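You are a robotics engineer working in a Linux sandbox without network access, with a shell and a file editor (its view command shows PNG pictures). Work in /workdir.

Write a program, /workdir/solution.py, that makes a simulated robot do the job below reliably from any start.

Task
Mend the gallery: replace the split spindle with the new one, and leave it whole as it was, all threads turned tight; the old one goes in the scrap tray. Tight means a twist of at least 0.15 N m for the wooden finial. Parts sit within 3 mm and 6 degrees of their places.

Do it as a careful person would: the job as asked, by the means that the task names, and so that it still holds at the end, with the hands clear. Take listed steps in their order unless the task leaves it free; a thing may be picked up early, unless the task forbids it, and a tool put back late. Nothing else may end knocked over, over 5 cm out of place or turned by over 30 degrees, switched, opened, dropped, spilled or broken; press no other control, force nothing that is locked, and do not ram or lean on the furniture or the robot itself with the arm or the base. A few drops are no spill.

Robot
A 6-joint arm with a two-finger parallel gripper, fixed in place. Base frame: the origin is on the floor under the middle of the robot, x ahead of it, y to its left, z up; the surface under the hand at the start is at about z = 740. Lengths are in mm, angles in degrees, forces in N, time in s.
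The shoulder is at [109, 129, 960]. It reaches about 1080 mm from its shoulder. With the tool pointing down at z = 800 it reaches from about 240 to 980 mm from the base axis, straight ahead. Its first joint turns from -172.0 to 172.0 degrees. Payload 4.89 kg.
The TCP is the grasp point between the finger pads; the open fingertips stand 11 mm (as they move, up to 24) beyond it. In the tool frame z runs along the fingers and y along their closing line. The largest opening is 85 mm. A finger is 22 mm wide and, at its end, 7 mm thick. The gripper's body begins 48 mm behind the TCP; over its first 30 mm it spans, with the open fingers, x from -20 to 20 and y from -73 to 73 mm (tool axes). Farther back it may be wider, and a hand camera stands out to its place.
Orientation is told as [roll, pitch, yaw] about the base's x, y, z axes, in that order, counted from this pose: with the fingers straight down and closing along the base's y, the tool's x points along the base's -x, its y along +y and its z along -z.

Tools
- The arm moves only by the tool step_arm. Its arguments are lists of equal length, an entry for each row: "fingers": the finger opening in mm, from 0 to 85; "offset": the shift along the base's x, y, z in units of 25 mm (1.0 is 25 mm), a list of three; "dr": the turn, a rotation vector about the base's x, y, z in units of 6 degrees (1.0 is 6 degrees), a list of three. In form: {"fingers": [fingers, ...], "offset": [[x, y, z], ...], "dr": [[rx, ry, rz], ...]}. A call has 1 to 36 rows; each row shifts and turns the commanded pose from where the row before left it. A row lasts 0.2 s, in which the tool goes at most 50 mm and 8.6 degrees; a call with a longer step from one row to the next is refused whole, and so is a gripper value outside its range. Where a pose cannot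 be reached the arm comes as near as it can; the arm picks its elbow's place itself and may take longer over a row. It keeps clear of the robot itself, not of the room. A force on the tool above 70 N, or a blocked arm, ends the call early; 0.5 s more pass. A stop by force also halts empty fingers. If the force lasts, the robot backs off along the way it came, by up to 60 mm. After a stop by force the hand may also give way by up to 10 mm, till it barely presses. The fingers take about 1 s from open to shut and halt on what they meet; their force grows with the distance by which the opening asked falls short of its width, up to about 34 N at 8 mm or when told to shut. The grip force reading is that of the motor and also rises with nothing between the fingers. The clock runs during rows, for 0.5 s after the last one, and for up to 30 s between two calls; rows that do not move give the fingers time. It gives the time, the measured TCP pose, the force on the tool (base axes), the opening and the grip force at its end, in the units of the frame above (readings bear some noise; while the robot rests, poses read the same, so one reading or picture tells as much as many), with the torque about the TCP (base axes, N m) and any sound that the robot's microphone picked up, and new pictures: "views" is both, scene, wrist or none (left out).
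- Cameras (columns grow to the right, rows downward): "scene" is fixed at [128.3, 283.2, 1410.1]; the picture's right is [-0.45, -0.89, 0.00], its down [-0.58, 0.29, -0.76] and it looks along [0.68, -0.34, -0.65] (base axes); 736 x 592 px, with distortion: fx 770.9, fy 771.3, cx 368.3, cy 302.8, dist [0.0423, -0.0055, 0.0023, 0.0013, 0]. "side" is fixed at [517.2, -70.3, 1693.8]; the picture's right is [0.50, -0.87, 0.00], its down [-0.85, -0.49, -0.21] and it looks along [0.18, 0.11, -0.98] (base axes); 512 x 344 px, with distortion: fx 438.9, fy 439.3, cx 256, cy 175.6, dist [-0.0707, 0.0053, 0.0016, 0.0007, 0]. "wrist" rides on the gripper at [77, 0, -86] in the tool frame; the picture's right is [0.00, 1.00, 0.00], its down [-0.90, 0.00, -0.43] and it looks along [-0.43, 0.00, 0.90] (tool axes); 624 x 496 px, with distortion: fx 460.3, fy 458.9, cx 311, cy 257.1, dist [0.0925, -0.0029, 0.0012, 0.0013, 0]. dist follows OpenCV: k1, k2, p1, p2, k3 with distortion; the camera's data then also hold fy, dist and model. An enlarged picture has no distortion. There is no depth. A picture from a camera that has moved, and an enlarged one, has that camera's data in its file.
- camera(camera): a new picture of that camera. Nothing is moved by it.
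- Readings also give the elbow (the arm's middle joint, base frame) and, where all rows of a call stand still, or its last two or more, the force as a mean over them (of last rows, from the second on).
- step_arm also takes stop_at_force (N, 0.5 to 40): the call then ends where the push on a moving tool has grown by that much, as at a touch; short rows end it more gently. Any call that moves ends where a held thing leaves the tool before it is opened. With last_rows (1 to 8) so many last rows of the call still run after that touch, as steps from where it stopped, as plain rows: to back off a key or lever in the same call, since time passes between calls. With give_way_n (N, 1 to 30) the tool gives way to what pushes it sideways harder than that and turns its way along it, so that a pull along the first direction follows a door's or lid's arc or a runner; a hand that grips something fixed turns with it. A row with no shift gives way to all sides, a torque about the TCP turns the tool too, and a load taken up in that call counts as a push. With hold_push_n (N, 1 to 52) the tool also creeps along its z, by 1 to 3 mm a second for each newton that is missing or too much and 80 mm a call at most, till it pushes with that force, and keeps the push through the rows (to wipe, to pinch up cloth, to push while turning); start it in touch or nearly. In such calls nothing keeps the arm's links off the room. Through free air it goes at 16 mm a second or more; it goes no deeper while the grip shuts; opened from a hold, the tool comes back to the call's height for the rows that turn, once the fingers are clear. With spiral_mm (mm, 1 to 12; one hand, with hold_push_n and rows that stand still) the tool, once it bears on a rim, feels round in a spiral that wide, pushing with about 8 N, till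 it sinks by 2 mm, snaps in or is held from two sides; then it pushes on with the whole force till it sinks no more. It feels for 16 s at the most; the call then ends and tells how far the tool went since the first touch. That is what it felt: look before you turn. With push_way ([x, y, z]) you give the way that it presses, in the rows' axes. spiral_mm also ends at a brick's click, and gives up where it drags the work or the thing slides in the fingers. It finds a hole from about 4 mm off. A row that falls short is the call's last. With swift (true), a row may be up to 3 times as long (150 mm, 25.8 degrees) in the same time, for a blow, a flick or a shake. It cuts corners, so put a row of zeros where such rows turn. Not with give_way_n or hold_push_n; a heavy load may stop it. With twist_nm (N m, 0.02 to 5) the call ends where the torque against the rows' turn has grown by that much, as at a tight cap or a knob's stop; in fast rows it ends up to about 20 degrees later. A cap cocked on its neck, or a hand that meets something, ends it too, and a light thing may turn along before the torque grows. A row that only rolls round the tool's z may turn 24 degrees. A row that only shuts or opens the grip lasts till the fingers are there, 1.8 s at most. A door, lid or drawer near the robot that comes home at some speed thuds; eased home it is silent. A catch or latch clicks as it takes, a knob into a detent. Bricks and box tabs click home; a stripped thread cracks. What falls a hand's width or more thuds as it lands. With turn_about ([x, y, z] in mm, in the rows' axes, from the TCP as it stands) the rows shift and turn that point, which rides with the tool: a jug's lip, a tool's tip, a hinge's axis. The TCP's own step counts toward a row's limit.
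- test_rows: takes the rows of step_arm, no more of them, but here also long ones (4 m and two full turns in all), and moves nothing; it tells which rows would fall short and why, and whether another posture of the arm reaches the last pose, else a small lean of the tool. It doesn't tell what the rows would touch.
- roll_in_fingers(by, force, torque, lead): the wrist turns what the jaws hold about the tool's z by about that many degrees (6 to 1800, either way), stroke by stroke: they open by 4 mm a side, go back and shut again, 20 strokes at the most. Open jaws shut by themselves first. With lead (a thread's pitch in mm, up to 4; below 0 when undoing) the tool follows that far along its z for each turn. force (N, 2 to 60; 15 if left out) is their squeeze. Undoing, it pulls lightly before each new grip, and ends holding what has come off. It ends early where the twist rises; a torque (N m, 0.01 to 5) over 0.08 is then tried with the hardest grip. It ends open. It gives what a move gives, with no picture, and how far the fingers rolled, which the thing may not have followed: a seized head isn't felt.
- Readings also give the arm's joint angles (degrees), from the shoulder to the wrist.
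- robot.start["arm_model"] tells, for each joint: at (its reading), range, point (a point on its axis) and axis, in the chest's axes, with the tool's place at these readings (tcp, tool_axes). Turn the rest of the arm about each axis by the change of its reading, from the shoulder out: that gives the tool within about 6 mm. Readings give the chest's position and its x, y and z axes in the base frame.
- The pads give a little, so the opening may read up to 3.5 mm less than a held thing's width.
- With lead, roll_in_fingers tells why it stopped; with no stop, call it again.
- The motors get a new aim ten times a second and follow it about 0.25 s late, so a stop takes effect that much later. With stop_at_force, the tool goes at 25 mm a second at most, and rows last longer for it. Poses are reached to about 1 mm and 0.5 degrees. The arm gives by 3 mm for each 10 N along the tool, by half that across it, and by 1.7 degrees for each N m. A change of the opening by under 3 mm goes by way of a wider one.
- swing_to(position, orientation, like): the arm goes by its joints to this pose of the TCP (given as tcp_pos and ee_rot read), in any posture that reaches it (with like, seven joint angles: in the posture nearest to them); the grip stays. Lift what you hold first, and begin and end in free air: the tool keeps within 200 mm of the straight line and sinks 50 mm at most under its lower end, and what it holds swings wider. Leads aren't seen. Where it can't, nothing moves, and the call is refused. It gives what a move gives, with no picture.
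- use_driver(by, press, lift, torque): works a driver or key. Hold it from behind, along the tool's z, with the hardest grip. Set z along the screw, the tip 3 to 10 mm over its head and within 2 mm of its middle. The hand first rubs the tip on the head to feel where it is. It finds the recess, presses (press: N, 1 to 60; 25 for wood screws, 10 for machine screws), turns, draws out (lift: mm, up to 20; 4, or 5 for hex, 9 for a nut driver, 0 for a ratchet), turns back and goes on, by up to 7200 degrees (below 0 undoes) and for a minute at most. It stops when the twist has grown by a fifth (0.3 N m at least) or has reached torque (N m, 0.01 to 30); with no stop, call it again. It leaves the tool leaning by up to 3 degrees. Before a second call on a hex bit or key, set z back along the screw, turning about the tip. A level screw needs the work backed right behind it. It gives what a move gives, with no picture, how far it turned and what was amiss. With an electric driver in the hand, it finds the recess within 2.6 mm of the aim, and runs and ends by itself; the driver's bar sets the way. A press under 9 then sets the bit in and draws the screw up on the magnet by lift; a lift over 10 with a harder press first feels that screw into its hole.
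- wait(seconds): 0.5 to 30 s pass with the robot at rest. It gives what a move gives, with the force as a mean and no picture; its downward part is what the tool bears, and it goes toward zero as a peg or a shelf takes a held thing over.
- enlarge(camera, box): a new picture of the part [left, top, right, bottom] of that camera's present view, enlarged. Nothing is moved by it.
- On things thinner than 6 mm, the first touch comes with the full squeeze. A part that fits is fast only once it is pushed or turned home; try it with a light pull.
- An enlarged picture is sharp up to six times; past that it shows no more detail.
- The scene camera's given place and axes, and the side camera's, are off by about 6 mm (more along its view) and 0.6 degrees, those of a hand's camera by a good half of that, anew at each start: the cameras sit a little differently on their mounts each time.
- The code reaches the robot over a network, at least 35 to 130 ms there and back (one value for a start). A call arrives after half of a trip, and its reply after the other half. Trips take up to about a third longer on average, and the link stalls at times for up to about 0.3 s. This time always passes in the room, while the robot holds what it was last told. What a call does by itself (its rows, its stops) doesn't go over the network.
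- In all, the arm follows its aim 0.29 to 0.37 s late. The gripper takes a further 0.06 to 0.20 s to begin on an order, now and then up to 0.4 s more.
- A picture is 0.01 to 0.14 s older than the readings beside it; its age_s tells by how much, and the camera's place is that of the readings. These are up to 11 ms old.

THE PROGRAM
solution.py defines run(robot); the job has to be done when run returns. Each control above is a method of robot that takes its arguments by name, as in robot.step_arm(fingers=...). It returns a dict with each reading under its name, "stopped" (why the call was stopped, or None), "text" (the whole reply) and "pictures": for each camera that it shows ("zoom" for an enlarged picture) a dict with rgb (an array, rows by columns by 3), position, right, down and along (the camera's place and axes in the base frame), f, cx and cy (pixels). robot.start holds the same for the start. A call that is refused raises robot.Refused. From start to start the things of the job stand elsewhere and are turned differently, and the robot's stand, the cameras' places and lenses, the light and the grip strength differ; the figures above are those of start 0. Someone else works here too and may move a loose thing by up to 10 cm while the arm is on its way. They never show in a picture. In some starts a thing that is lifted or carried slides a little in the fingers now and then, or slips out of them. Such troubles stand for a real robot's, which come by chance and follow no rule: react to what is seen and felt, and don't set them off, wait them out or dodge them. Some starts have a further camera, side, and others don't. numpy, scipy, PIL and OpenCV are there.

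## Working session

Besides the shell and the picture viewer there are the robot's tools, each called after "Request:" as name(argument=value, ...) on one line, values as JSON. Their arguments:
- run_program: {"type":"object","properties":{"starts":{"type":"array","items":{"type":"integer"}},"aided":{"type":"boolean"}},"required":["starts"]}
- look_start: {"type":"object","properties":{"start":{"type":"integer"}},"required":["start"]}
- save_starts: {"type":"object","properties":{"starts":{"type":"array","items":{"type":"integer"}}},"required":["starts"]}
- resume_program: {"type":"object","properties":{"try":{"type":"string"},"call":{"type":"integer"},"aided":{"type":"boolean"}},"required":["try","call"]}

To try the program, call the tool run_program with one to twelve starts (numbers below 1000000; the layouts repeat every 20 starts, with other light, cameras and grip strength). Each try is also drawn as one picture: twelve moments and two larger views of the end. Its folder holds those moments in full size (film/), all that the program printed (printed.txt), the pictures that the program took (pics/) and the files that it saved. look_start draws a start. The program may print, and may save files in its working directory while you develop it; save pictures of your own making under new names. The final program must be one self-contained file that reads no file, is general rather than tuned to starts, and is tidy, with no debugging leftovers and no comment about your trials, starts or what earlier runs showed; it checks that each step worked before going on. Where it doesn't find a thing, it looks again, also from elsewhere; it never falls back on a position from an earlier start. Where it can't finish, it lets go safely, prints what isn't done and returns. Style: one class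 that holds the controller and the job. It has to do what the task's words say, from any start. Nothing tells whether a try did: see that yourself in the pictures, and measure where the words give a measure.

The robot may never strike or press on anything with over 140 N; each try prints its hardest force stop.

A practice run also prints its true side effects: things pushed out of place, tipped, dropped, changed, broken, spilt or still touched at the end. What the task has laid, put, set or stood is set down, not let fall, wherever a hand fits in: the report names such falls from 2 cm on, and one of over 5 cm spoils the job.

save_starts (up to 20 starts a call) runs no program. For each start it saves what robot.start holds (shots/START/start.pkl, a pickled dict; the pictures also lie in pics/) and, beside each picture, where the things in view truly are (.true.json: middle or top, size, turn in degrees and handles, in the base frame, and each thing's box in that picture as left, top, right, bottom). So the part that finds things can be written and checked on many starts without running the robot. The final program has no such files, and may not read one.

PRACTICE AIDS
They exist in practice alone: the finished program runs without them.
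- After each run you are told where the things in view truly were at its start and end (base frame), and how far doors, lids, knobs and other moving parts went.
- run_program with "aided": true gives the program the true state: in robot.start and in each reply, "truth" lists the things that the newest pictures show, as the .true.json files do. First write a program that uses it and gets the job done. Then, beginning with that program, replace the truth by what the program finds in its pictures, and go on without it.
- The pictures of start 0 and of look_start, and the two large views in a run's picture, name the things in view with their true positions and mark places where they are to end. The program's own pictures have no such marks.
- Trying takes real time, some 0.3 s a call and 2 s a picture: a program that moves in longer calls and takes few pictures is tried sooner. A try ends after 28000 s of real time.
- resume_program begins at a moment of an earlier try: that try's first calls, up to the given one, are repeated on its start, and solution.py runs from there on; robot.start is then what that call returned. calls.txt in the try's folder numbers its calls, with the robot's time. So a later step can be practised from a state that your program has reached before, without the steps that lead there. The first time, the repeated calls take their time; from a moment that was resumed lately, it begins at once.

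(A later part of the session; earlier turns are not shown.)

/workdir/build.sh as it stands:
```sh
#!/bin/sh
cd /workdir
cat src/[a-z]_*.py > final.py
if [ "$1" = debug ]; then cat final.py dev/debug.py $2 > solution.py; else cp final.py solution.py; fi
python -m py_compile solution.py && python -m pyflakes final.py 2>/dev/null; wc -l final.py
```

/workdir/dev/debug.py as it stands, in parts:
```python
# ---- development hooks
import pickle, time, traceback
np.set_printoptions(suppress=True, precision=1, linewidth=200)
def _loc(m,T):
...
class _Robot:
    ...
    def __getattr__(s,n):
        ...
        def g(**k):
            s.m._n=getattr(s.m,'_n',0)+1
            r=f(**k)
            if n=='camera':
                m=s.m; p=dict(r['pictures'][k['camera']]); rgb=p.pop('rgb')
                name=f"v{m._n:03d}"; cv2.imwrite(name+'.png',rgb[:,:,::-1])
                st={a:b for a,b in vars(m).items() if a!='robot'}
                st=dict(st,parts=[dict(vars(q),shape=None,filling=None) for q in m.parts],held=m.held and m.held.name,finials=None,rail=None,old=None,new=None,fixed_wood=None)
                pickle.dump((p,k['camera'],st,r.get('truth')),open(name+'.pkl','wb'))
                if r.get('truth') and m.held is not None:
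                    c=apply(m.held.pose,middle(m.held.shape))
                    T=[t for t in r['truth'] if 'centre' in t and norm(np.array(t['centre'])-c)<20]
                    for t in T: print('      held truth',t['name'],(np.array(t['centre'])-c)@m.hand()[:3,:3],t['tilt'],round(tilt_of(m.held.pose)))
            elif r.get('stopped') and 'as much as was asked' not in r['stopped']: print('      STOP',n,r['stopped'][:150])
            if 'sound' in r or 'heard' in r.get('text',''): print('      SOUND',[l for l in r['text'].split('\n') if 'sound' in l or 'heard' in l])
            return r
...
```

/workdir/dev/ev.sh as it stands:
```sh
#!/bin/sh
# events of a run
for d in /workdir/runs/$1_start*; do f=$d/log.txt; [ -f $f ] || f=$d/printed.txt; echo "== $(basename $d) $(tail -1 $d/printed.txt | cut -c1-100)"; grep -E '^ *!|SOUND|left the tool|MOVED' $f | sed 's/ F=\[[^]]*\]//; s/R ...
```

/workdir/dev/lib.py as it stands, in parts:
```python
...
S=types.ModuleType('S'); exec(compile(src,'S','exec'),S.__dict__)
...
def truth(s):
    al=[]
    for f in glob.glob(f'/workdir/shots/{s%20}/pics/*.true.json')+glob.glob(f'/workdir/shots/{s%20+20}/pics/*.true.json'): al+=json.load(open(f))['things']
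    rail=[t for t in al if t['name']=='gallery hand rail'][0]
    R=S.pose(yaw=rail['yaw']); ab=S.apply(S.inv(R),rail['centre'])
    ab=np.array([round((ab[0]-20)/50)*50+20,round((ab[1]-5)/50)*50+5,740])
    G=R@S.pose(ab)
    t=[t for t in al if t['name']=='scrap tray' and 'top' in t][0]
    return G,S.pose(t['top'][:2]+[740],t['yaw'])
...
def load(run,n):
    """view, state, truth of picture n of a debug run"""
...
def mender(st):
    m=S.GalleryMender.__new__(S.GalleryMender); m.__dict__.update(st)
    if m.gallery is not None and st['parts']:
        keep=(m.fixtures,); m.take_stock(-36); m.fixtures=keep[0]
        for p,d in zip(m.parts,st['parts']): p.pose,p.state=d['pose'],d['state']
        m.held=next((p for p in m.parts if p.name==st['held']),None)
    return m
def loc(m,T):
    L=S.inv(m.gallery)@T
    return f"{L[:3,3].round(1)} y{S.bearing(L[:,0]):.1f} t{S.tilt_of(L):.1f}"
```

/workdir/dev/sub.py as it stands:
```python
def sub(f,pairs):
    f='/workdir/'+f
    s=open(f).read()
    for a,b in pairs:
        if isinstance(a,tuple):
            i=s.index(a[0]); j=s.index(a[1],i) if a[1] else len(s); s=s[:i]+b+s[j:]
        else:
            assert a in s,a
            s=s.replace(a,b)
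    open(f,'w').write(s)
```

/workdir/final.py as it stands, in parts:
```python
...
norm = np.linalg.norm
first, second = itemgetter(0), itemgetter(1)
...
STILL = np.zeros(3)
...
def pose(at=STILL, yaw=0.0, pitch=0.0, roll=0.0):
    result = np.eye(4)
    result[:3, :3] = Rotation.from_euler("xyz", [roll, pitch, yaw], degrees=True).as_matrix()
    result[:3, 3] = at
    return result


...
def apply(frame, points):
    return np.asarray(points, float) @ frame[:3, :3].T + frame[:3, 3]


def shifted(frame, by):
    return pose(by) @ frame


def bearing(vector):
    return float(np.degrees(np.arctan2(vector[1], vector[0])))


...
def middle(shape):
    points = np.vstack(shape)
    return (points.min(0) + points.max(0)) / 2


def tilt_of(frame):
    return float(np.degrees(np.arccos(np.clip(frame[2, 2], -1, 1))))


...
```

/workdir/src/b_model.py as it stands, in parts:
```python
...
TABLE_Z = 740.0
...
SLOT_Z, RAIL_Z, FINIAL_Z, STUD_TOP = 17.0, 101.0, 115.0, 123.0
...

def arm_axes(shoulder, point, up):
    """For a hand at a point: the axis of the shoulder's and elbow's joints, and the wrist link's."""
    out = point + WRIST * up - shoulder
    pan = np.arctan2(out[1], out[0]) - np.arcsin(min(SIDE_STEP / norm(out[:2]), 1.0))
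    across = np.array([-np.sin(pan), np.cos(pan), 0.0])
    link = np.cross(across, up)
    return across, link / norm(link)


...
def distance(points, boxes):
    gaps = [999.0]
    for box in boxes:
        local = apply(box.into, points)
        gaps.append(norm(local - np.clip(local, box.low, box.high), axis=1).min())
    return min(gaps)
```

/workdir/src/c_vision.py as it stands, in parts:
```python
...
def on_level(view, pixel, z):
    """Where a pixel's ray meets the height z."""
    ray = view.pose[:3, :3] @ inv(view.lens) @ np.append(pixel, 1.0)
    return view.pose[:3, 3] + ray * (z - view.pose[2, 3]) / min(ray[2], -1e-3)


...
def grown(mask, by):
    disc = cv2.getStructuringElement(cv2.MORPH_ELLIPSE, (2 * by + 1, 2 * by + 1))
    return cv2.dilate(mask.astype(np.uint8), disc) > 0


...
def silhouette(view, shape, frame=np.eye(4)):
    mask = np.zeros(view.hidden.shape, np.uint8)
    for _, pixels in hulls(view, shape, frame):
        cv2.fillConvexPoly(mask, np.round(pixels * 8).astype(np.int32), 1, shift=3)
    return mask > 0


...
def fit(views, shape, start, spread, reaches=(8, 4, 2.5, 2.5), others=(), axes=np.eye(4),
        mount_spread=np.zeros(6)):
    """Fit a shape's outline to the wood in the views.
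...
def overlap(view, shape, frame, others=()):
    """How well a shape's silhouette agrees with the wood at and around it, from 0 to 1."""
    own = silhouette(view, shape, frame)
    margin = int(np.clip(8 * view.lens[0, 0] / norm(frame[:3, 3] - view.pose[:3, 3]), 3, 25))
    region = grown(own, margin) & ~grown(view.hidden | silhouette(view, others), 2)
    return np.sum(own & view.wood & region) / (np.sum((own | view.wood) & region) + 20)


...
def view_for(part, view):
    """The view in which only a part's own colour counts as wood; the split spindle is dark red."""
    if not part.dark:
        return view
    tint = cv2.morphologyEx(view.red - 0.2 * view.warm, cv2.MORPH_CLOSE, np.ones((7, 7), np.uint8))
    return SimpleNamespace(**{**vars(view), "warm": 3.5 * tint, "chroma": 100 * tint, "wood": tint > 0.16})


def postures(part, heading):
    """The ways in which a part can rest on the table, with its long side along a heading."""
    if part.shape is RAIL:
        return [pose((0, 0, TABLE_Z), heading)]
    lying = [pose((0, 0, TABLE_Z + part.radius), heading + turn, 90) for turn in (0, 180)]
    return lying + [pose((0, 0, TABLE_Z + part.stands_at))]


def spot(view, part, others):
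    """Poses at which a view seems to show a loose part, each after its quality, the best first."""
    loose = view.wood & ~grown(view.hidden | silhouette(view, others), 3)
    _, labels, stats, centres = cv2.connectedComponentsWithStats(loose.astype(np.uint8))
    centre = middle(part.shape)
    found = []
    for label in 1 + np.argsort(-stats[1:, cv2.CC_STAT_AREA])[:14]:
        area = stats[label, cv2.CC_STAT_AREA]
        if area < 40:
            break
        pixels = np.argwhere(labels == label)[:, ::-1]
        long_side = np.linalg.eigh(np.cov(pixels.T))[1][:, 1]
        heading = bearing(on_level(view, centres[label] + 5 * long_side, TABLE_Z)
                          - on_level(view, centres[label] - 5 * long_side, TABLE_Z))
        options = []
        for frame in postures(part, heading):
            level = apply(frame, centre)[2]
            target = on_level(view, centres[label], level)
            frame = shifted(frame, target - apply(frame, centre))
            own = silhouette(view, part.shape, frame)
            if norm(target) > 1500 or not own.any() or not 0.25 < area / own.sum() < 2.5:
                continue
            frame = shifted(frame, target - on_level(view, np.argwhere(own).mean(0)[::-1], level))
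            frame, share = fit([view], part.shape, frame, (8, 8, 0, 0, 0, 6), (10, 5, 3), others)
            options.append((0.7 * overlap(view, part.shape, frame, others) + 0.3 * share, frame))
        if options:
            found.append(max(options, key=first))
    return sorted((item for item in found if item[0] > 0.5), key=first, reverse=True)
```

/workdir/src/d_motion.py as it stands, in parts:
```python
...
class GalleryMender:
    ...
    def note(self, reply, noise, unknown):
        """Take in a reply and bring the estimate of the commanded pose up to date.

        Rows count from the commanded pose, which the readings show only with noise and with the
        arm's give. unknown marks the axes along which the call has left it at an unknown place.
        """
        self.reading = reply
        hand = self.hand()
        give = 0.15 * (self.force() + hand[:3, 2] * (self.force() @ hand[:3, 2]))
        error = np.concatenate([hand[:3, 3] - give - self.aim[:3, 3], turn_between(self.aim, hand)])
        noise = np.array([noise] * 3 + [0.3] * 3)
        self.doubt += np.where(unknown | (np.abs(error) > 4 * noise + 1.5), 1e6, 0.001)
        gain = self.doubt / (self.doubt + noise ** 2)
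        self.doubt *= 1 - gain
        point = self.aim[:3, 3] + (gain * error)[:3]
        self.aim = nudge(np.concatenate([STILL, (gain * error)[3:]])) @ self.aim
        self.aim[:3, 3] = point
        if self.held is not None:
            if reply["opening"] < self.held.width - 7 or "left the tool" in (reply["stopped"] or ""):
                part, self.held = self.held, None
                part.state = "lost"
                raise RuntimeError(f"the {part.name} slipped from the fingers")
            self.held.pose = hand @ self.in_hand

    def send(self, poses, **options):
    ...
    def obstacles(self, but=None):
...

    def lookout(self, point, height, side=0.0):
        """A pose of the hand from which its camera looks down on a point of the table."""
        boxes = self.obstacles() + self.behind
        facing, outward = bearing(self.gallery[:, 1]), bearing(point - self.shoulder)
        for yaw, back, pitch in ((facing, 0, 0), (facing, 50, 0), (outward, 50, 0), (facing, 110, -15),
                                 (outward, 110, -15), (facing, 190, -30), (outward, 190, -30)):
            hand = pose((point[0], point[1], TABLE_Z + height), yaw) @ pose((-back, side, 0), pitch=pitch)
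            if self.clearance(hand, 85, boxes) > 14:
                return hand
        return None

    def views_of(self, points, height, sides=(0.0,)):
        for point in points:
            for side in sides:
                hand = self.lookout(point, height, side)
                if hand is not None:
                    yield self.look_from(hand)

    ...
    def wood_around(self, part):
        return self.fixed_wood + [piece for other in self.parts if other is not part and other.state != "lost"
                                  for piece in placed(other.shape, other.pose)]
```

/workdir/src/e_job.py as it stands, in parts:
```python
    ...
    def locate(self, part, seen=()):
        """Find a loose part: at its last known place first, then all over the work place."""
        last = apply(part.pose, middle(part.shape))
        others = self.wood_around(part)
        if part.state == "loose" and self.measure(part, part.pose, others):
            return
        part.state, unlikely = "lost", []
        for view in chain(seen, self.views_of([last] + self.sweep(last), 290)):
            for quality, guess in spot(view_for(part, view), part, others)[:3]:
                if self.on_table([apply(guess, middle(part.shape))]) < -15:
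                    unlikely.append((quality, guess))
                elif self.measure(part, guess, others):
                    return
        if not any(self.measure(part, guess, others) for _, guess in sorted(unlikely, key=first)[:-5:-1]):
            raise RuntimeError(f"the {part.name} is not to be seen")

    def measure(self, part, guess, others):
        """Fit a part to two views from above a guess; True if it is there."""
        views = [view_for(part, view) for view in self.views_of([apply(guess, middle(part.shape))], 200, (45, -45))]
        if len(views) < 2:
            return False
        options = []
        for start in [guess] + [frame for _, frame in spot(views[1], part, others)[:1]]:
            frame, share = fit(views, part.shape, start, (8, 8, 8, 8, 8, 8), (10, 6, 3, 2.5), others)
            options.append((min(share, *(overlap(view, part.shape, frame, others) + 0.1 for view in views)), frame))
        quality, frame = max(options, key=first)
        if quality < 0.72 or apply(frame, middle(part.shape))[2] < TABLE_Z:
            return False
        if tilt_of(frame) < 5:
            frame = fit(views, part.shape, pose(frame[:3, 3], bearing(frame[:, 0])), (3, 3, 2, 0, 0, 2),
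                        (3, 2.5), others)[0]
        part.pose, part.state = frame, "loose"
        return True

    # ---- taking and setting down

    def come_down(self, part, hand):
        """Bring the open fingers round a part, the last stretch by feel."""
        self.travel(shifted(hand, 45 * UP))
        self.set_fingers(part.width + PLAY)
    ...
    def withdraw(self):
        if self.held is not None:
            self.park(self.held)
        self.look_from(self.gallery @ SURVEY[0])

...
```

View /workdir/runs/016_start12/film.png

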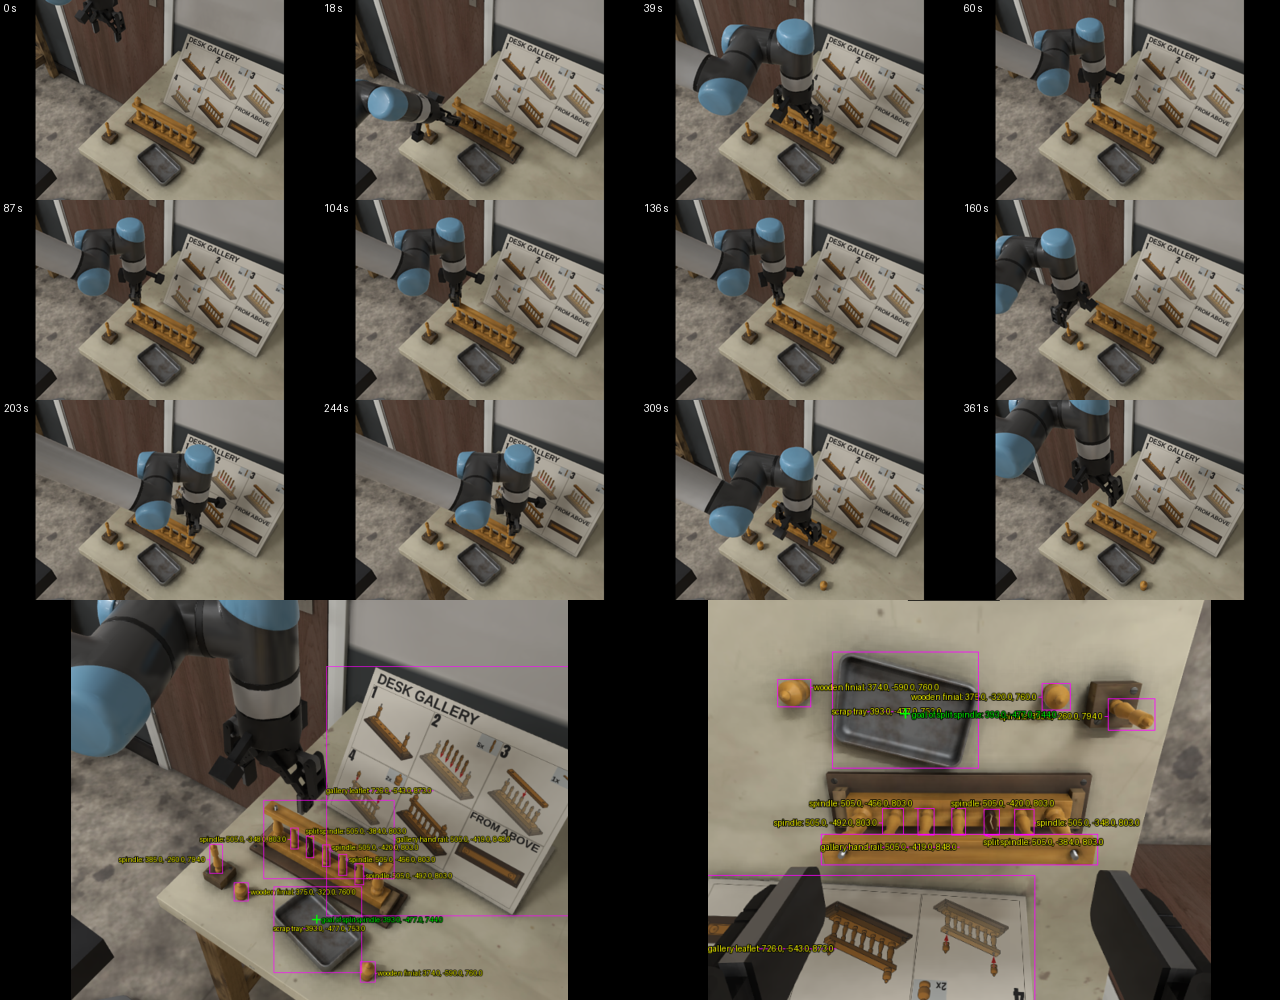

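```bash
cd /workdir && python - <<'EOF'
import sys; sys.path.insert(0,'dev')
from sub import sub
sub('src/c_vision.py',[(('def spot(view',None),'''def settle(view, part, frame, pixel, level):
    """Shift a pose to a height at which the part's silhouette is centred on a pixel."""
    target = on_level(view, pixel, level)
    frame = shifted(frame, target - apply(frame, middle(part.shape)))
    own = np.argwhere(silhouette(view, part.shape, frame) & ~view.hidden.astype(bool))
    if norm(target) > 1500 or not len(own):
        return frame, 0
    return shifted(frame, target - on_level(view, own.mean(0)[::-1], level)), len(own)


def spot(view, part, others):
    """Poses at which a view seems to show a loose part, each after its quality, the best first."""
    loose = view.wood & ~grown(view.hidden | silhouette(view, others), 3)
    _, labels, stats, centres = cv2.connectedComponentsWithStats(loose.astype(np.uint8))
    found = []
    for label in 1 + np.argsort(-stats[1:, cv2.CC_STAT_AREA])[:14]:
        area, pixel = stats[label, cv2.CC_STAT_AREA], centres[label]
        if area < 40:
            break
        long_side = 5 * np.linalg.eigh(np.cov(np.nonzero(labels == label)[::-1]))[1][:, 1]
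        heading = bearing(on_level(view, pixel + long_side, TABLE_Z) - on_level(view, pixel - long_side, TABLE_Z))
        options = []
        for posture in postures(part, heading):
            level = apply(posture, middle(part.shape))[2]
            frame, size = settle(view, part, posture, pixel, level)
            if not 0.25 * size < area < 3.5 * size:
                continue
            starts = [(frame, 0)]
            if area > 1.2 * size:
                raised = min((view.pose[2, 3] - level) * (1 - np.sqrt(size / area)), STUD_TOP)
                starts.append((settle(view, part, posture, pixel, level + raised)[0], 15))
            for frame, leeway in starts:
                frame, share = fit([view], part.shape, frame, (8, 8, leeway, 0, 0, 6), (10, 5, 3), others)
                quality = 0.7 * overlap(view, part.shape, frame, others) + 0.3 * share
                options.append((quality - leeway / 300, frame))
        if options:
            found.append(max(options, key=first))
    return sorted((item for item in found if item[0] > 0.5), key=first, reverse=True)
''')])
sub('src/d_motion.py',[
('def lookout(self, point, height, side=0.0):','def lookout(self, point, height, aside):'),
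('yaw) @ pose((-back, side, 0), pitch=pitch)','yaw) @ pose(np.add(aside, (-back, 0, 0)), pitch=pitch)'),
('''    def views_of(self, points, height, sides=(0.0,)):
        for point in points:
            for side in sides:
                hand = self.lookout(point, height, side)''','''    def views_of(self, points, height, asides=(STILL,)):
        for point in points:
            for aside in asides:
                hand = self.lookout(point, height, aside)''')])
sub('src/b_model.py',[('''

def arm_axes''','''# Offsets of the hand for the views in which a loose part is measured.
TRIPOD = [(0, 45, 0), (0, -45, 0), (-70, 0, 0)]


def arm_axes''')])
sub('src/e_job.py',[
(('    def measure(','    # ---- taking and setting'),'''    def measure(self, part, guess, others):
        """Fit a part to views from above a guess; True if it is there."""
        views = [view_for(part, view) for view in self.views_of([apply(guess, middle(part.shape))], 200, TRIPOD)]
        if len(views) < 2:
            return False
        options = []
        for start in [guess] + [frame for view in views[1:] for _, frame in spot(view, part, others)[:1]]:
            frame, share = fit(views, part.shape, start, (8, 8, 8, 8, 8, 8), (14, 8, 4, 2.5), others)
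            cover = np.median([overlap(view, part.shape, frame, others) for view in views])
            points = apply(frame, part.filling)
            rests = points[:, 2].min() < TABLE_Z + 12 or distance(points, self.obstacles(but=part)) < 8
            if rests and points[:, 2].mean() > TABLE_Z:
                options.append((min(share, cover + 0.1), frame))
        quality, frame = max(options, key=first, default=(0, None))
        if quality < 0.72:
            return False
        if tilt_of(frame) < 5:
            frame = fit(views, part.shape, pose(frame[:3, 3], bearing(frame[:, 0])), (3, 3, 2, 0, 0, 2),
                        (3, 2.5), others)[0]
        part.pose, part.state = frame, "loose"
        return True

'''),
('''        if part.state == "loose" and self.measure(part, part.pose, others):
            return
''','''        if part.state == "loose" and self.measure(part, part.pose, others):
            return
        if not seen and norm((part.pose - part.home)[:2, 3]) < 10 and self.measure(part, part.home, others):
            return
''')])
sub('dev/debug.py',[('import pickle, time, traceback\n','''import pickle, time, traceback, builtins
_log=open('log.txt','w')
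def print(*a):
    builtins.print(*a,file=_log,flush=True)
    if str(a[0]).startswith(('Not done','The gallery is')): builtins.print(*a)
''')])
EOF
./build.sh debug; cat > dev/t9.py <<'EOF'
from lib import *
run='016_start12'
fs=sorted(int(f[-7:-4]) for f in glob.glob(f'/workdir/runs/{run}/v*.pkl'))
for n in [n for n in fs if 167<n<176]:
    v,st,tr=load(run,n); m=mender(st); m.rail.state='lost'; t=time.time()
    print(n,[(round(q,2),loc(m,f)) for q,f in S.spot(v,m.rail,m.wood_around(m.rail))][:3],time.time()-t)
EOF
python dev/t9.py; grep -h "held truth" runs/016_start*/printed.txt | awk '{print}' | sed 's/ \+/ /g' | tr '\n' ';' | sed 's/held truth //g; s/wooden //g; s/gallery hand //g' | cut -c1-2500
```

```text
1285 final.py
170 [(np.float64(0.92), '[ 4.6 33.8 -0.6] y0.3 t0.0')] 0.0742194652557373
173 [(np.float64(0.88), '[-32.1  32.   -0.6] y0.3 t0.0')] 0.0404658317565918
175 [(np.float64(0.87), '[33.9 33.3 -0.6] y0.3 t0.0')] 0.07843399047851562
 finial [ 0.6 -0.1 -1.5] 2 0; finial [ 0.1 -0.1 -1.8] 0 0; rail [-0.1 0.6 -0.2] 0 0; rail [-0.1 -0.1 0.4] 0 0; split spindle [-0.2 -0.2 -0.6] 0 0; split spindle [ 0.2 0.6 -0.4] 45 45; spindle [ 0.1 -0.7 -0.8] 1 0; spindle [ 0.3 -0.1 0.3] 0 0; rail [1. 0.1 0.6] 0 0; rail [ 1.3 -0.1 0. ] 0 0; finial [-0.5 0.3 -1.5] 0 0; finial [ 0.3 -0.1 1.6] 0 0; finial [-0.4 0.4 -3.1] 0 0; finial [-1. -0.2 -1.4] 0 0; finial [-0.9 -0.5 -2.2] 0 0; finial [ 1.7 -0.2 -1.6] 0 0; rail [ 0.4 -0.2 0.1] 0 0; rail [ 0.4 0.1 -0.5] 0 0; split spindle [ 0.3 -0.2 -0.6] 1 0; split spindle [0.2 0.4 0.1] 45 45; spindle [-0.5 -0.2 0.9] 0 0; spindle [-1. -0.3 1.9] 0 0; rail [-0.1 0.3 0.1] 0 0; rail [-0.1 -0.3 -0.4] 0 0; finial [-0. -0.3 -1.9] 0 0; finial [ 0. -0.3 -0.8] 0 0; finial [-1.3 0.2 -1.6] 0 0; finial [-0.3 0.1 -2.9] 0 0; rail [ 0.4 -0.3 -0.8] 0 0; rail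 [-0.2 0.3 -2. ] 1 0; split spindle [-0.5 0.3 -1. ] 0 0; split spindle [-0.1 -0.1 -0.1] 45 45; spindle [-0.5 -0.2 0.5] 0 0; spindle [-0.7 0.4 1.1] 0 0; rail [ 0.1 -0.4 -0.3] 0 0; rail [-0.1 -0.4 0.4] 0 0; finial [-0.9 -0.2 -1.7] 0 0; finial [-0.4 -0.7 -0.6] 0 0; finial [ 0.3 0.5 -1.8] 0 0; finial [-0.2 0.1 -3.5] 0 0; rail [ 0.7 -0.1 -0.1] 0 0; rail [ 0.1 -0.2 -0.4] 0 0; split spindle [-0.6 0.2 -0.3] 0 0; split spindle [-0.2 0.3 -0.5] 45 45; spindle [ 0.1 0.4 -0.4] 0 0; spindle [-0.3 0.4 0.4] 0 0; rail [-0.1 -0. 0.2] 0 0; rail [ 0.3 0.3 -0.6] 0 0; finial [-0.1 0.5 -0.9] 0 0; finial [-0.1 -0.2 -1.8] 0 0; finial [ 0.8 -0.2 -2.5] 0 0; finial [-0.7 0.4 -1.6] 0 0; rail [0.7 0.3 0.2] 0 0; rail [ 0.3 -0.6 0.3] 1 0; split spindle [-0.3 0.2 0.4] 1 0; split spindle [-0.1 0.6 0.7] 45 45; spindle [-0.1 0. 0.6] 0 0; spindle [0.2 0. 1.1] 0 0; rail [ 0. 0.2 -0.4] 0 0; rail [ 0.7 -0.5 0.3] 1 0; finial [-0.4 -0.2 -1.3] 0 0; finial [ 0.8 -0.4 -2.3] 0 0;
```

```bash
cd /workdir && python - <<'EOF'
import sys; sys.path.insert(0,'dev')
from sub import sub
sub('src/d_motion.py',[('''        if self.held is not None:
            if reply["opening"]''','''        if self.held is not None:
            self.held.pose = hand @ self.in_hand
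            if reply["opening"]'''),('''the fingers")
            self.held.pose = hand @ self.in_hand
''','''the fingers")
''')])
sub('src/e_job.py',[('norm((part.pose - part.home)[:2, 3]) < 10','norm((part.pose - part.home)[:2, 3]) < 40')])
EOF
./build.sh debug
```

```text
1285 final.py
```

Request:
run_program(starts=[101,103,104,105,107,108,110,111,112,115,117,119], aided=true)

```text
start 101: the program ran to its end; ended at 725 s after 386 calls; force stops 0; side effects: none; picture: runs/017_start101/film.png
truly, at the start (base frame, mm): spindle middle [198.0, 655.0, 803.0], turned 0.0 degrees; spindle middle [110.0, 535.0, 794.0], turned 0.0 degrees; spindle middle [270.0, 655.0, 803.0], turned 0.0 degrees; spindle middle [306.0, 655.0, 803.0], turned 0.0 degrees; spindle middle [342.0, 655.0, 803.0], turned 0.0 degrees; gallery hand rail middle [270.0, 655.0, 848.0], turned 0.0 degrees; wooden finial middle [160.0, 655.0, 875.0], turned 0.0 degrees; wooden finial middle [380.0, 655.0, 875.0], turned 0.0 degrees; split spindle middle [234.0, 655.0, 803.0], turned 0.0 degrees; scrap tray top [420.0, 569.0, 744.0], turned -86.0 degrees
truly, at the end (base frame, mm): spindle middle [198.0, 655.0, 803.0], turned 0.0 degrees; spindle middle [235.0, 655.0, 803.0], turned 15.0 degrees; spindle middle [270.0, 655.0, 803.0], turned 0.0 degrees; spindle middle [306.0, 655.0, 803.0], turned 0.0 degrees; spindle middle [342.0, 655.0, 803.0], turned 0.0 degrees; gallery hand rail middle [271.0, 655.0, 848.0], turned 0.0 degrees; wooden finial middle [160.0, 655.0, 875.0], turned -164.0 degrees; wooden finial middle [380.0, 655.0, 875.0], turned 159.0 degrees; split spindle middle [418.0, 568.0, 751.0], turned 89.0 degrees; scrap tray top [421.0,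 569.0, 744.0], turned -86.0 degrees; scrap tray middle [421.0, 569.0, 753.0], turned -86.0 degrees; gallery leaflet middle [437.0, 867.0, 873.0], turned -14.0 degrees
The gallery is mended.

start 103: the program ran to its end; ended at 902 s after 425 calls; force stops 0; side effects: none; picture: runs/017_start103/film.png
truly, at the start (base frame, mm): spindle middle [639.0, 76.0, 803.0], turned -45.0 degrees; spindle middle [491.0, 53.0, 794.0], turned -45.0 degrees; spindle middle [689.0, 25.0, 803.0], turned -45.0 degrees; spindle middle [715.0, -1.0, 803.0], turned -45.0 degrees; spindle middle [740.0, -26.0, 803.0], turned -45.0 degrees; gallery hand rail middle [689.0, 25.0, 848.0], turned -45.0 degrees; wooden finial middle [612.0, 103.0, 875.0], turned -45.0 degrees; wooden finial middle [767.0, -53.0, 875.0], turned -45.0 degrees; split spindle middle [664.0, 50.0, 803.0], turned -45.0 degrees; scrap tray top [827.0, -129.0, 744.0], turned 129.0 degrees
truly, at the end (base frame, mm): spindle middle [639.0, 76.0, 803.0], turned -29.0 degrees; spindle middle [664.0, 50.0, 803.0], turned -11.0 degrees; spindle middle [689.0, 25.0, 803.0], turned -45.0 degrees; spindle middle [715.0, -1.0, 803.0], turned -45.0 degrees; spindle middle [740.0, -26.0, 803.0], turned -45.0 degrees; gallery hand rail middle [689.0, 25.0, 848.0], turned -45.0 degrees; wooden finial middle [612.0, 103.0, 875.0], turned 116.0 degrees; wooden finial middle [767.0, -53.0, 875.0], turned 118.0 degrees; split spindle middle [825.0, -131.0, 751.0], turned 100.0 degrees; scrap tray top [827.0, -129.0, 744.0], turned 129.0 degrees; scrap tray middle [827.0, -129.0, 753.0], turned 129.0 degrees; gallery leaflet middle [898.0, 103.0, 873.0], turned -40.0 degrees
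The gallery is mended.

start 104: the program ran to its end; ended at 717 s after 387 calls; force stops 0; side effects: none; picture: runs/017_start104/film.png
truly, at the start (base frame, mm): spindle middle [348.0, 505.0, 803.0], turned 0.0 degrees; spindle middle [260.0, 385.0, 794.0], turned 0.0 degrees; spindle middle [420.0, 505.0, 803.0], turned 0.0 degrees; spindle middle [456.0, 505.0, 803.0], turned 0.0 degrees; spindle middle [492.0, 505.0, 803.0], turned 0.0 degrees; gallery hand rail middle [420.0, 505.0, 848.0], turned 0.0 degrees; wooden finial middle [310.0, 505.0, 875.0], turned 0.0 degrees; wooden finial middle [530.0, 505.0, 875.0], turned 0.0 degrees; split spindle middle [384.0, 505.0, 803.0], turned 0.0 degrees; scrap tray top [660.0, 435.0, 744.0], turned 0.0 degrees; scrap tray middle [660.0, 435.0, 753.0], turned 0.0 degrees
truly, at the end (base frame, mm): spindle middle [348.0, 505.0, 803.0], turned 0.0 degrees; spindle middle [384.0, 505.0, 803.0], turned 16.0 degrees; spindle middle [420.0, 505.0, 803.0], turned 0.0 degrees; spindle middle [456.0, 505.0, 803.0], turned 0.0 degrees; spindle middle [492.0, 505.0, 803.0], turned 0.0 degrees; gallery hand rail middle [420.0, 504.0, 848.0], turned 0.0 degrees; wooden finial middle [310.0, 505.0, 875.0], turned -173.0 degrees; wooden finial middle [530.0, 505.0, 875.0], turned -138.0 degrees; split spindle middle [661.0, 431.0, 751.0], turned 163.0 degrees; scrap tray top [660.0, 435.0, 744.0], turned 0.0 degrees; scrap tray middle [660.0, 435.0, 753.0], turned 0.0 degrees
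The gallery is mended.

start 105: the program ran to its end; ended at 687 s after 384 calls; force stops 0; side effects: none; picture: runs/017_start105/film.png
truly, at the start (base frame, mm): spindle middle [298.0, 705.0, 803.0], turned 0.0 degrees; spindle middle [210.0, 585.0, 794.0], turned 0.0 degrees; spindle middle [370.0, 705.0, 803.0], turned 0.0 degrees; spindle middle [406.0, 705.0, 803.0], turned 0.0 degrees; spindle middle [442.0, 705.0, 803.0], turned 0.0 degrees; gallery hand rail middle [370.0, 705.0, 848.0], turned 0.0 degrees; wooden finial middle [260.0, 705.0, 875.0], turned 0.0 degrees; wooden finial middle [480.0, 705.0, 875.0], turned 0.0 degrees; split spindle middle [334.0, 705.0, 803.0], turned 0.0 degrees; scrap tray top [610.0, 635.0, 744.0], turned 0.0 degrees
truly, at the end (base frame, mm): spindle middle [298.0, 705.0, 803.0], turned 0.0 degrees; spindle middle [334.0, 705.0, 803.0], turned 0.0 degrees; spindle middle [370.0, 705.0, 803.0], turned 0.0 degrees; spindle middle [406.0, 705.0, 803.0], turned 0.0 degrees; spindle middle [442.0, 705.0, 803.0], turned 0.0 degrees; gallery hand rail middle [370.0, 705.0, 848.0], turned 0.0 degrees; wooden finial middle [260.0, 705.0, 875.0], turned 178.0 degrees; wooden finial middle [480.0, 705.0, 875.0], turned 152.0 degrees; split spindle middle [607.0, 632.0, 751.0], turned 2.0 degrees; scrap tray top [611.0, 635.0, 744.0], turned 0.0 degrees; scrap tray middle [611.0, 635.0, 753.0], turned 0.0 degrees
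The gallery is mended.

start 107: the program ran to its end; ended at 748 s after 382 calls; force stops 0; side effects: none; picture: runs/017_start107/film.png
truly, at the start (base frame, mm): spindle middle [655.0, -248.0, 803.0], turned -90.0 degrees; spindle middle [535.0, -160.0, 794.0], turned -90.0 degrees; spindle middle [655.0, -320.0, 803.0], turned -90.0 degrees; spindle middle [655.0, -356.0, 803.0], turned -90.0 degrees; spindle middle [655.0, -392.0, 803.0], turned -90.0 degrees; gallery hand rail middle [655.0, -320.0, 848.0], turned -90.0 degrees; wooden finial middle [655.0, -210.0, 875.0], turned -90.0 degrees; wooden finial middle [655.0, -430.0, 875.0], turned -90.0 degrees; split spindle middle [655.0, -284.0, 803.0], turned -90.0 degrees; scrap tray top [585.0, -560.0, 744.0], turned -90.0 degrees
truly, at the end (base frame, mm): spindle middle [655.0, -248.0, 803.0], turned -90.0 degrees; spindle middle [655.0, -283.0, 803.0], turned -75.0 degrees; spindle middle [655.0, -320.0, 803.0], turned -90.0 degrees; spindle middle [655.0, -356.0, 803.0], turned -90.0 degrees; spindle middle [655.0, -392.0, 803.0], turned -90.0 degrees; gallery hand rail middle [656.0, -319.0, 848.0], turned -90.0 degrees; wooden finial middle [655.0, -210.0, 875.0], turned 101.0 degrees; wooden finial middle [655.0, -430.0, 875.0], turned 65.0 degrees; split spindle middle [580.0, -560.0, 751.0], turned -88.0 degrees; scrap tray top [585.0, -560.0, 744.0], turned -90.0 degrees; gallery leaflet middle [838.0, -347.0, 873.0], turned -80.0 degrees; scrap tray middle [585.0, -560.0, 753.0], turned -90.0 degrees
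The gallery is mended.

start 108: the program ran to its end; ended at 535 s after 317 calls; force stops 1, the hardest at 70 N; side effects: none; picture: runs/017_start108/film.png
truly, at the start (base frame, mm): spindle middle [709.0, 217.0, 803.0], turned -45.0 degrees; spindle middle [562.0, 194.0, 794.0], turned -45.0 degrees; spindle middle [760.0, 166.0, 803.0], turned -45.0 degrees; spindle middle [786.0, 141.0, 803.0], turned -45.0 degrees; spindle middle [811.0, 115.0, 803.0], turned -45.0 degrees; gallery hand rail middle [760.0, 166.0, 848.0], turned -45.0 degrees; wooden finial middle [682.0, 244.0, 875.0], turned -45.0 degrees; wooden finial middle [838.0, 88.0, 875.0], turned -45.0 degrees; split spindle middle [735.0, 192.0, 803.0], turned -45.0 degrees; scrap tray top [880.0, -53.0, 744.0], turned -45.0 degrees
truly, at the end (base frame, mm): spindle middle [709.0, 217.0, 803.0], turned -45.0 degrees; spindle middle [735.0, 192.0, 803.0], turned -30.0 degrees; spindle middle [760.0, 166.0, 803.0], turned -45.0 degrees; spindle middle [786.0, 141.0, 803.0], turned -45.0 degrees; spindle middle [811.0, 115.0, 803.0], turned -45.0 degrees; gallery hand rail middle [761.0, 166.0, 848.0], turned -45.0 degrees; wooden finial middle [658.0, 172.0, 752.0], turned -140.0 degrees; wooden finial middle [738.0, -12.0, 760.0], turned 15.0 degrees; split spindle middle [881.0, -59.0, 751.0], turned 133.0 degrees; scrap tray top [880.0, -53.0, 744.0], turned -45.0 degrees; scrap tray middle [880.0, -53.0, 753.0], turned -45.0 degrees; gallery leaflet middle [979.0, 281.0, 873.0], turned -28.0 degrees
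Not done: screw on the left finial; screw on the right finial

start 110: the program ran to its end; ended at 725 s after 383 calls; force stops 0; side effects: none; picture: runs/017_start110/film.png
truly, at the start (base frame, mm): spindle middle [655.0, -248.0, 803.0], turned -90.0 degrees; spindle middle [535.0, -160.0, 794.0], turned -90.0 degrees; spindle middle [655.0, -320.0, 803.0], turned -90.0 degrees; spindle middle [655.0, -356.0, 803.0], turned -90.0 degrees; spindle middle [655.0, -392.0, 803.0], turned -90.0 degrees; gallery hand rail middle [655.0, -320.0, 848.0], turned -90.0 degrees; wooden finial middle [655.0, -210.0, 875.0], turned -90.0 degrees; wooden finial middle [655.0, -430.0, 875.0], turned -90.0 degrees; split spindle middle [655.0, -284.0, 803.0], turned -90.0 degrees; scrap tray top [585.0, -560.0, 744.0], turned -90.0 degrees
truly, at the end (base frame, mm): spindle middle [655.0, -248.0, 803.0], turned -90.0 degrees; spindle middle [655.0, -284.0, 803.0], turned -74.0 degrees; spindle middle [655.0, -320.0, 803.0], turned -90.0 degrees; spindle middle [655.0, -356.0, 803.0], turned -90.0 degrees; spindle middle [655.0, -392.0, 803.0], turned -90.0 degrees; gallery hand rail middle [656.0, -320.0, 848.0], turned -90.0 degrees; wooden finial middle [655.0, -210.0, 875.0], turned 103.0 degrees; wooden finial middle [655.0, -430.0, 875.0], turned 67.0 degrees; split spindle middle [581.0, -558.0, 751.0], turned 77.0 degrees; scrap tray top [585.0, -560.0, 744.0], turned -90.0 degrees; scrap tray middle [585.0, -560.0, 753.0], turned -90.0 degrees; gallery leaflet middle [873.0, -404.0, 873.0], turned -106.0 degrees
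The gallery is mended.

start 111: the program ran to its end; ended at 707 s after 382 calls; force stops 0; side effects: none; picture: runs/017_start111/film.png
truly, at the start (base frame, mm): spindle middle [248.0, 555.0, 803.0], turned 0.0 degrees; spindle middle [160.0, 435.0, 794.0], turned 0.0 degrees; spindle middle [320.0, 555.0, 803.0], turned 0.0 degrees; spindle middle [356.0, 555.0, 803.0], turned 0.0 degrees; spindle middle [392.0, 555.0, 803.0], turned 0.0 degrees; gallery hand rail middle [320.0, 555.0, 848.0], turned 0.0 degrees; wooden finial middle [210.0, 555.0, 875.0], turned 0.0 degrees; wooden finial middle [430.0, 555.0, 875.0], turned 0.0 degrees; split spindle middle [284.0, 555.0, 803.0], turned 0.0 degrees; scrap tray top [560.0, 485.0, 744.0], turned 0.0 degrees
truly, at the end (base frame, mm): spindle middle [248.0, 555.0, 803.0], turned 0.0 degrees; spindle middle [284.0, 555.0, 803.0], turned 16.0 degrees; spindle middle [320.0, 555.0, 803.0], turned 0.0 degrees; spindle middle [356.0, 555.0, 803.0], turned 0.0 degrees; spindle middle [392.0, 555.0, 803.0], turned 0.0 degrees; gallery hand rail middle [320.0, 555.0, 848.0], turned 0.0 degrees; wooden finial middle [210.0, 555.0, 875.0], turned -168.0 degrees; wooden finial middle [430.0, 555.0, 875.0], turned 162.0 degrees; split spindle middle [560.0, 483.0, 751.0], turned 146.0 degrees; scrap tray top [560.0, 485.0, 744.0], turned 0.0 degrees; scrap tray middle [560.0, 485.0, 753.0], turned 0.0 degrees
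The gallery is mended.

start 112: the program ran to its end; ended at 703 s after 383 calls; force stops 0; side effects: none; picture: runs/017_start112/film.png
truly, at the start (base frame, mm): spindle middle [505.0, -348.0, 803.0], turned -90.0 degrees; spindle middle [385.0, -260.0, 794.0], turned -90.0 degrees; spindle middle [505.0, -420.0, 803.0], turned -90.0 degrees; spindle middle [505.0, -456.0, 803.0], turned -90.0 degrees; spindle middle [505.0, -492.0, 803.0], turned -90.0 degrees; gallery hand rail middle [505.0, -420.0, 848.0], turned -90.0 degrees; wooden finial middle [505.0, -310.0, 875.0], turned -90.0 degrees; wooden finial middle [505.0, -530.0, 875.0], turned -90.0 degrees; split spindle middle [505.0, -384.0, 803.0], turned -90.0 degrees; scrap tray top [393.0, -477.0, 744.0], turned -14.0 degrees
truly, at the end (base frame, mm): spindle middle [505.0, -348.0, 803.0], turned -90.0 degrees; spindle middle [505.0, -384.0, 803.0], turned -73.0 degrees; spindle middle [505.0, -420.0, 803.0], turned -90.0 degrees; spindle middle [505.0, -456.0, 803.0], turned -90.0 degrees; spindle middle [505.0, -492.0, 803.0], turned -90.0 degrees; gallery hand rail middle [506.0, -420.0, 848.0], turned -90.0 degrees; wooden finial middle [505.0, -310.0, 875.0], turned -133.0 degrees; wooden finial middle [505.0, -530.0, 875.0], turned 102.0 degrees; split spindle middle [382.0, -477.0, 751.0], turned -14.0 degrees; scrap tray top [393.0, -477.0, 744.0], turned -14.0 degrees; scrap tray middle [393.0, -477.0, 753.0], turned -14.0 degrees; gallery leaflet middle [726.0, -543.0, 873.0], turned -94.0 degrees
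The gallery is mended.

start 115: the program ran to its end; ended at 687 s after 383 calls; force stops 0; side effects: none; picture: runs/017_start115/film.png
truly, at the start (base frame, mm): spindle middle [359.0, -639.0, 803.0], turned -135.0 degrees; spindle middle [336.0, -491.0, 794.0], turned -135.0 degrees; spindle middle [308.0, -689.0, 803.0], turned -135.0 degrees; spindle middle [282.0, -715.0, 803.0], turned -135.0 degrees; spindle middle [257.0, -740.0, 803.0], turned -135.0 degrees; gallery hand rail middle [308.0, -689.0, 848.0], turned -135.0 degrees; wooden finial middle [385.0, -612.0, 875.0], turned -135.0 degrees; wooden finial middle [230.0, -767.0, 875.0], turned -135.0 degrees; split spindle middle [333.0, -664.0, 803.0], turned -135.0 degrees; scrap tray top [88.0, -810.0, 744.0], turned -135.0 degrees
truly, at the end (base frame, mm): spindle middle [358.0, -639.0, 803.0], turned -135.0 degrees; spindle middle [333.0, -664.0, 803.0], turned -147.0 degrees; spindle middle [308.0, -689.0, 803.0], turned -135.0 degrees; spindle middle [282.0, -715.0, 803.0], turned -135.0 degrees; spindle middle [257.0, -740.0, 803.0], turned -135.0 degrees; gallery hand rail middle [307.0, -690.0, 848.0], turned -135.0 degrees; wooden finial middle [385.0, -612.0, 875.0], turned 58.0 degrees; wooden finial middle [230.0, -767.0, 875.0], turned -15.0 degrees; split spindle middle [86.0, -805.0, 751.0], turned -125.0 degrees; scrap tray top [89.0, -810.0, 744.0], turned -135.0 degrees; scrap tray middle [89.0, -810.0, 753.0], turned -135.0 degrees; gallery leaflet middle [430.0, -865.0, 873.0], turned -123.0 degrees
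The gallery is mended.

start 117: the program ran to its end; ended at 715 s after 379 calls; force stops 0; side effects: none; picture: runs/017_start117/film.png
truly, at the start (base frame, mm): spindle middle [248.0, 605.0, 803.0], turned 0.0 degrees; spindle middle [160.0, 485.0, 794.0], turned 0.0 degrees; spindle middle [320.0, 605.0, 803.0], turned 0.0 degrees; spindle middle [356.0, 605.0, 803.0], turned 0.0 degrees; spindle middle [392.0, 605.0, 803.0], turned 0.0 degrees; gallery hand rail middle [320.0, 605.0, 848.0], turned 0.0 degrees; wooden finial middle [210.0, 605.0, 875.0], turned 0.0 degrees; wooden finial middle [430.0, 605.0, 875.0], turned 0.0 degrees; split spindle middle [284.0, 605.0, 803.0], turned 0.0 degrees; scrap tray top [288.0, 448.0, 744.0], turned -83.0 degrees
truly, at the end (base frame, mm): spindle middle [248.0, 605.0, 803.0], turned 0.0 degrees; spindle middle [284.0, 605.0, 803.0], turned 16.0 degrees; spindle middle [320.0, 605.0, 803.0], turned 0.0 degrees; spindle middle [356.0, 605.0, 803.0], turned 0.0 degrees; spindle middle [392.0, 605.0, 803.0], turned 0.0 degrees; gallery hand rail middle [320.0, 605.0, 848.0], turned 0.0 degrees; wooden finial middle [210.0, 605.0, 875.0], turned 140.0 degrees; wooden finial middle [430.0, 605.0, 875.0], turned 156.0 degrees; split spindle middle [286.0, 447.0, 751.0], turned -9.0 degrees; scrap tray top [289.0, 448.0, 744.0], turned -83.0 degrees; scrap tray middle [289.0, 448.0, 753.0], turned -83.0 degrees
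The gallery is mended.

start 119: the program ran to its end; ended at 735 s after 383 calls; force stops 0; side effects: none; picture: runs/017_start119/film.png
truly, at the start (base frame, mm): spindle middle [398.0, 605.0, 803.0], turned 0.0 degrees; spindle middle [310.0, 485.0, 794.0], turned 0.0 degrees; spindle middle [470.0, 605.0, 803.0], turned 0.0 degrees; spindle middle [506.0, 605.0, 803.0], turned 0.0 degrees; spindle middle [542.0, 605.0, 803.0], turned 0.0 degrees; gallery hand rail middle [470.0, 605.0, 848.0], turned 0.0 degrees; wooden finial middle [360.0, 605.0, 875.0], turned 0.0 degrees; wooden finial middle [580.0, 605.0, 875.0], turned 0.0 degrees; split spindle middle [434.0, 605.0, 803.0], turned 0.0 degrees; scrap tray top [710.0, 535.0, 744.0], turned 0.0 degrees
truly, at the end (base frame, mm): spindle middle [398.0, 605.0, 803.0], turned 0.0 degrees; spindle middle [434.0, 605.0, 803.0], turned 15.0 degrees; spindle middle [470.0, 605.0, 803.0], turned 0.0 degrees; spindle middle [506.0, 605.0, 803.0], turned 0.0 degrees; spindle middle [542.0, 605.0, 803.0], turned 0.0 degrees; gallery hand rail middle [471.0, 604.0, 848.0], turned 0.0 degrees; wooden finial middle [360.0, 605.0, 875.0], turned -158.0 degrees; wooden finial middle [580.0, 605.0, 875.0], turned 145.0 degrees; split spindle middle [704.0, 532.0, 751.0], turned 2.0 degrees; scrap tray top [710.0, 535.0, 744.0], turned 0.0 degrees; scrap tray middle [710.0, 535.0, 753.0], turned 0.0 degrees; gallery leaflet middle [516.0, 845.0, 873.0], turned 11.0 degrees
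The gallery is mended.
```

```bash
cd /workdir; dev/ev.sh 017 6
```

```text
== 017_start101 The gallery is mended.
== 017_start103 The gallery is mended.
!put_home['hand rail'] t=573.6 call=269 hand=[  21.7 -100.5   69.3] y-0.2 t7.6 o=39.1 ("the hand rail doesn't go in")
== 017_start104 The gallery is mended.
== 017_start105 The gallery is mended.
== 017_start107 The gallery is mended.
== 017_start108 Not done: screw on the left finial; screw on the right finial
      STOP step_arm stopped in row 11: the held thing left the tool; the commanded pose is now the measured one
      SOUND ['heard: thud']
 !start_thread['left finial'] t=484.9 call=276 hand=[-108.5  -25.7  174.1] y-152.9 t0.2 o=0.0 ('the left finial slipped from the fingers')
!screw_on['left finial'] t=484.9 call=276 hand=[-108.5  -25.7  174.1] y-152.9 t0.2 o=0.0 ('the left finial slipped from the fingers')
 !pick['left finial'] t=496.7 call=285 hand=[-108.4  -68.4  198.9] y90.0 t0.2 o=85.3 ('there is no room to take the left finial')
!screw_on['left finial'] t=496.7 call=285 hand=[-108.4  -68.4  198.9] y90.0 t0.2 o=85.3 ('there is no room to take the left finial')
== 017_start110 The gallery is mended.
== 017_start111 The gallery is mended.
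== 017_start112 The gallery is mended.
== 017_start115 The gallery is mended.
== 017_start117 The gallery is mended.
== 017_start119 The gallery is mended.
```

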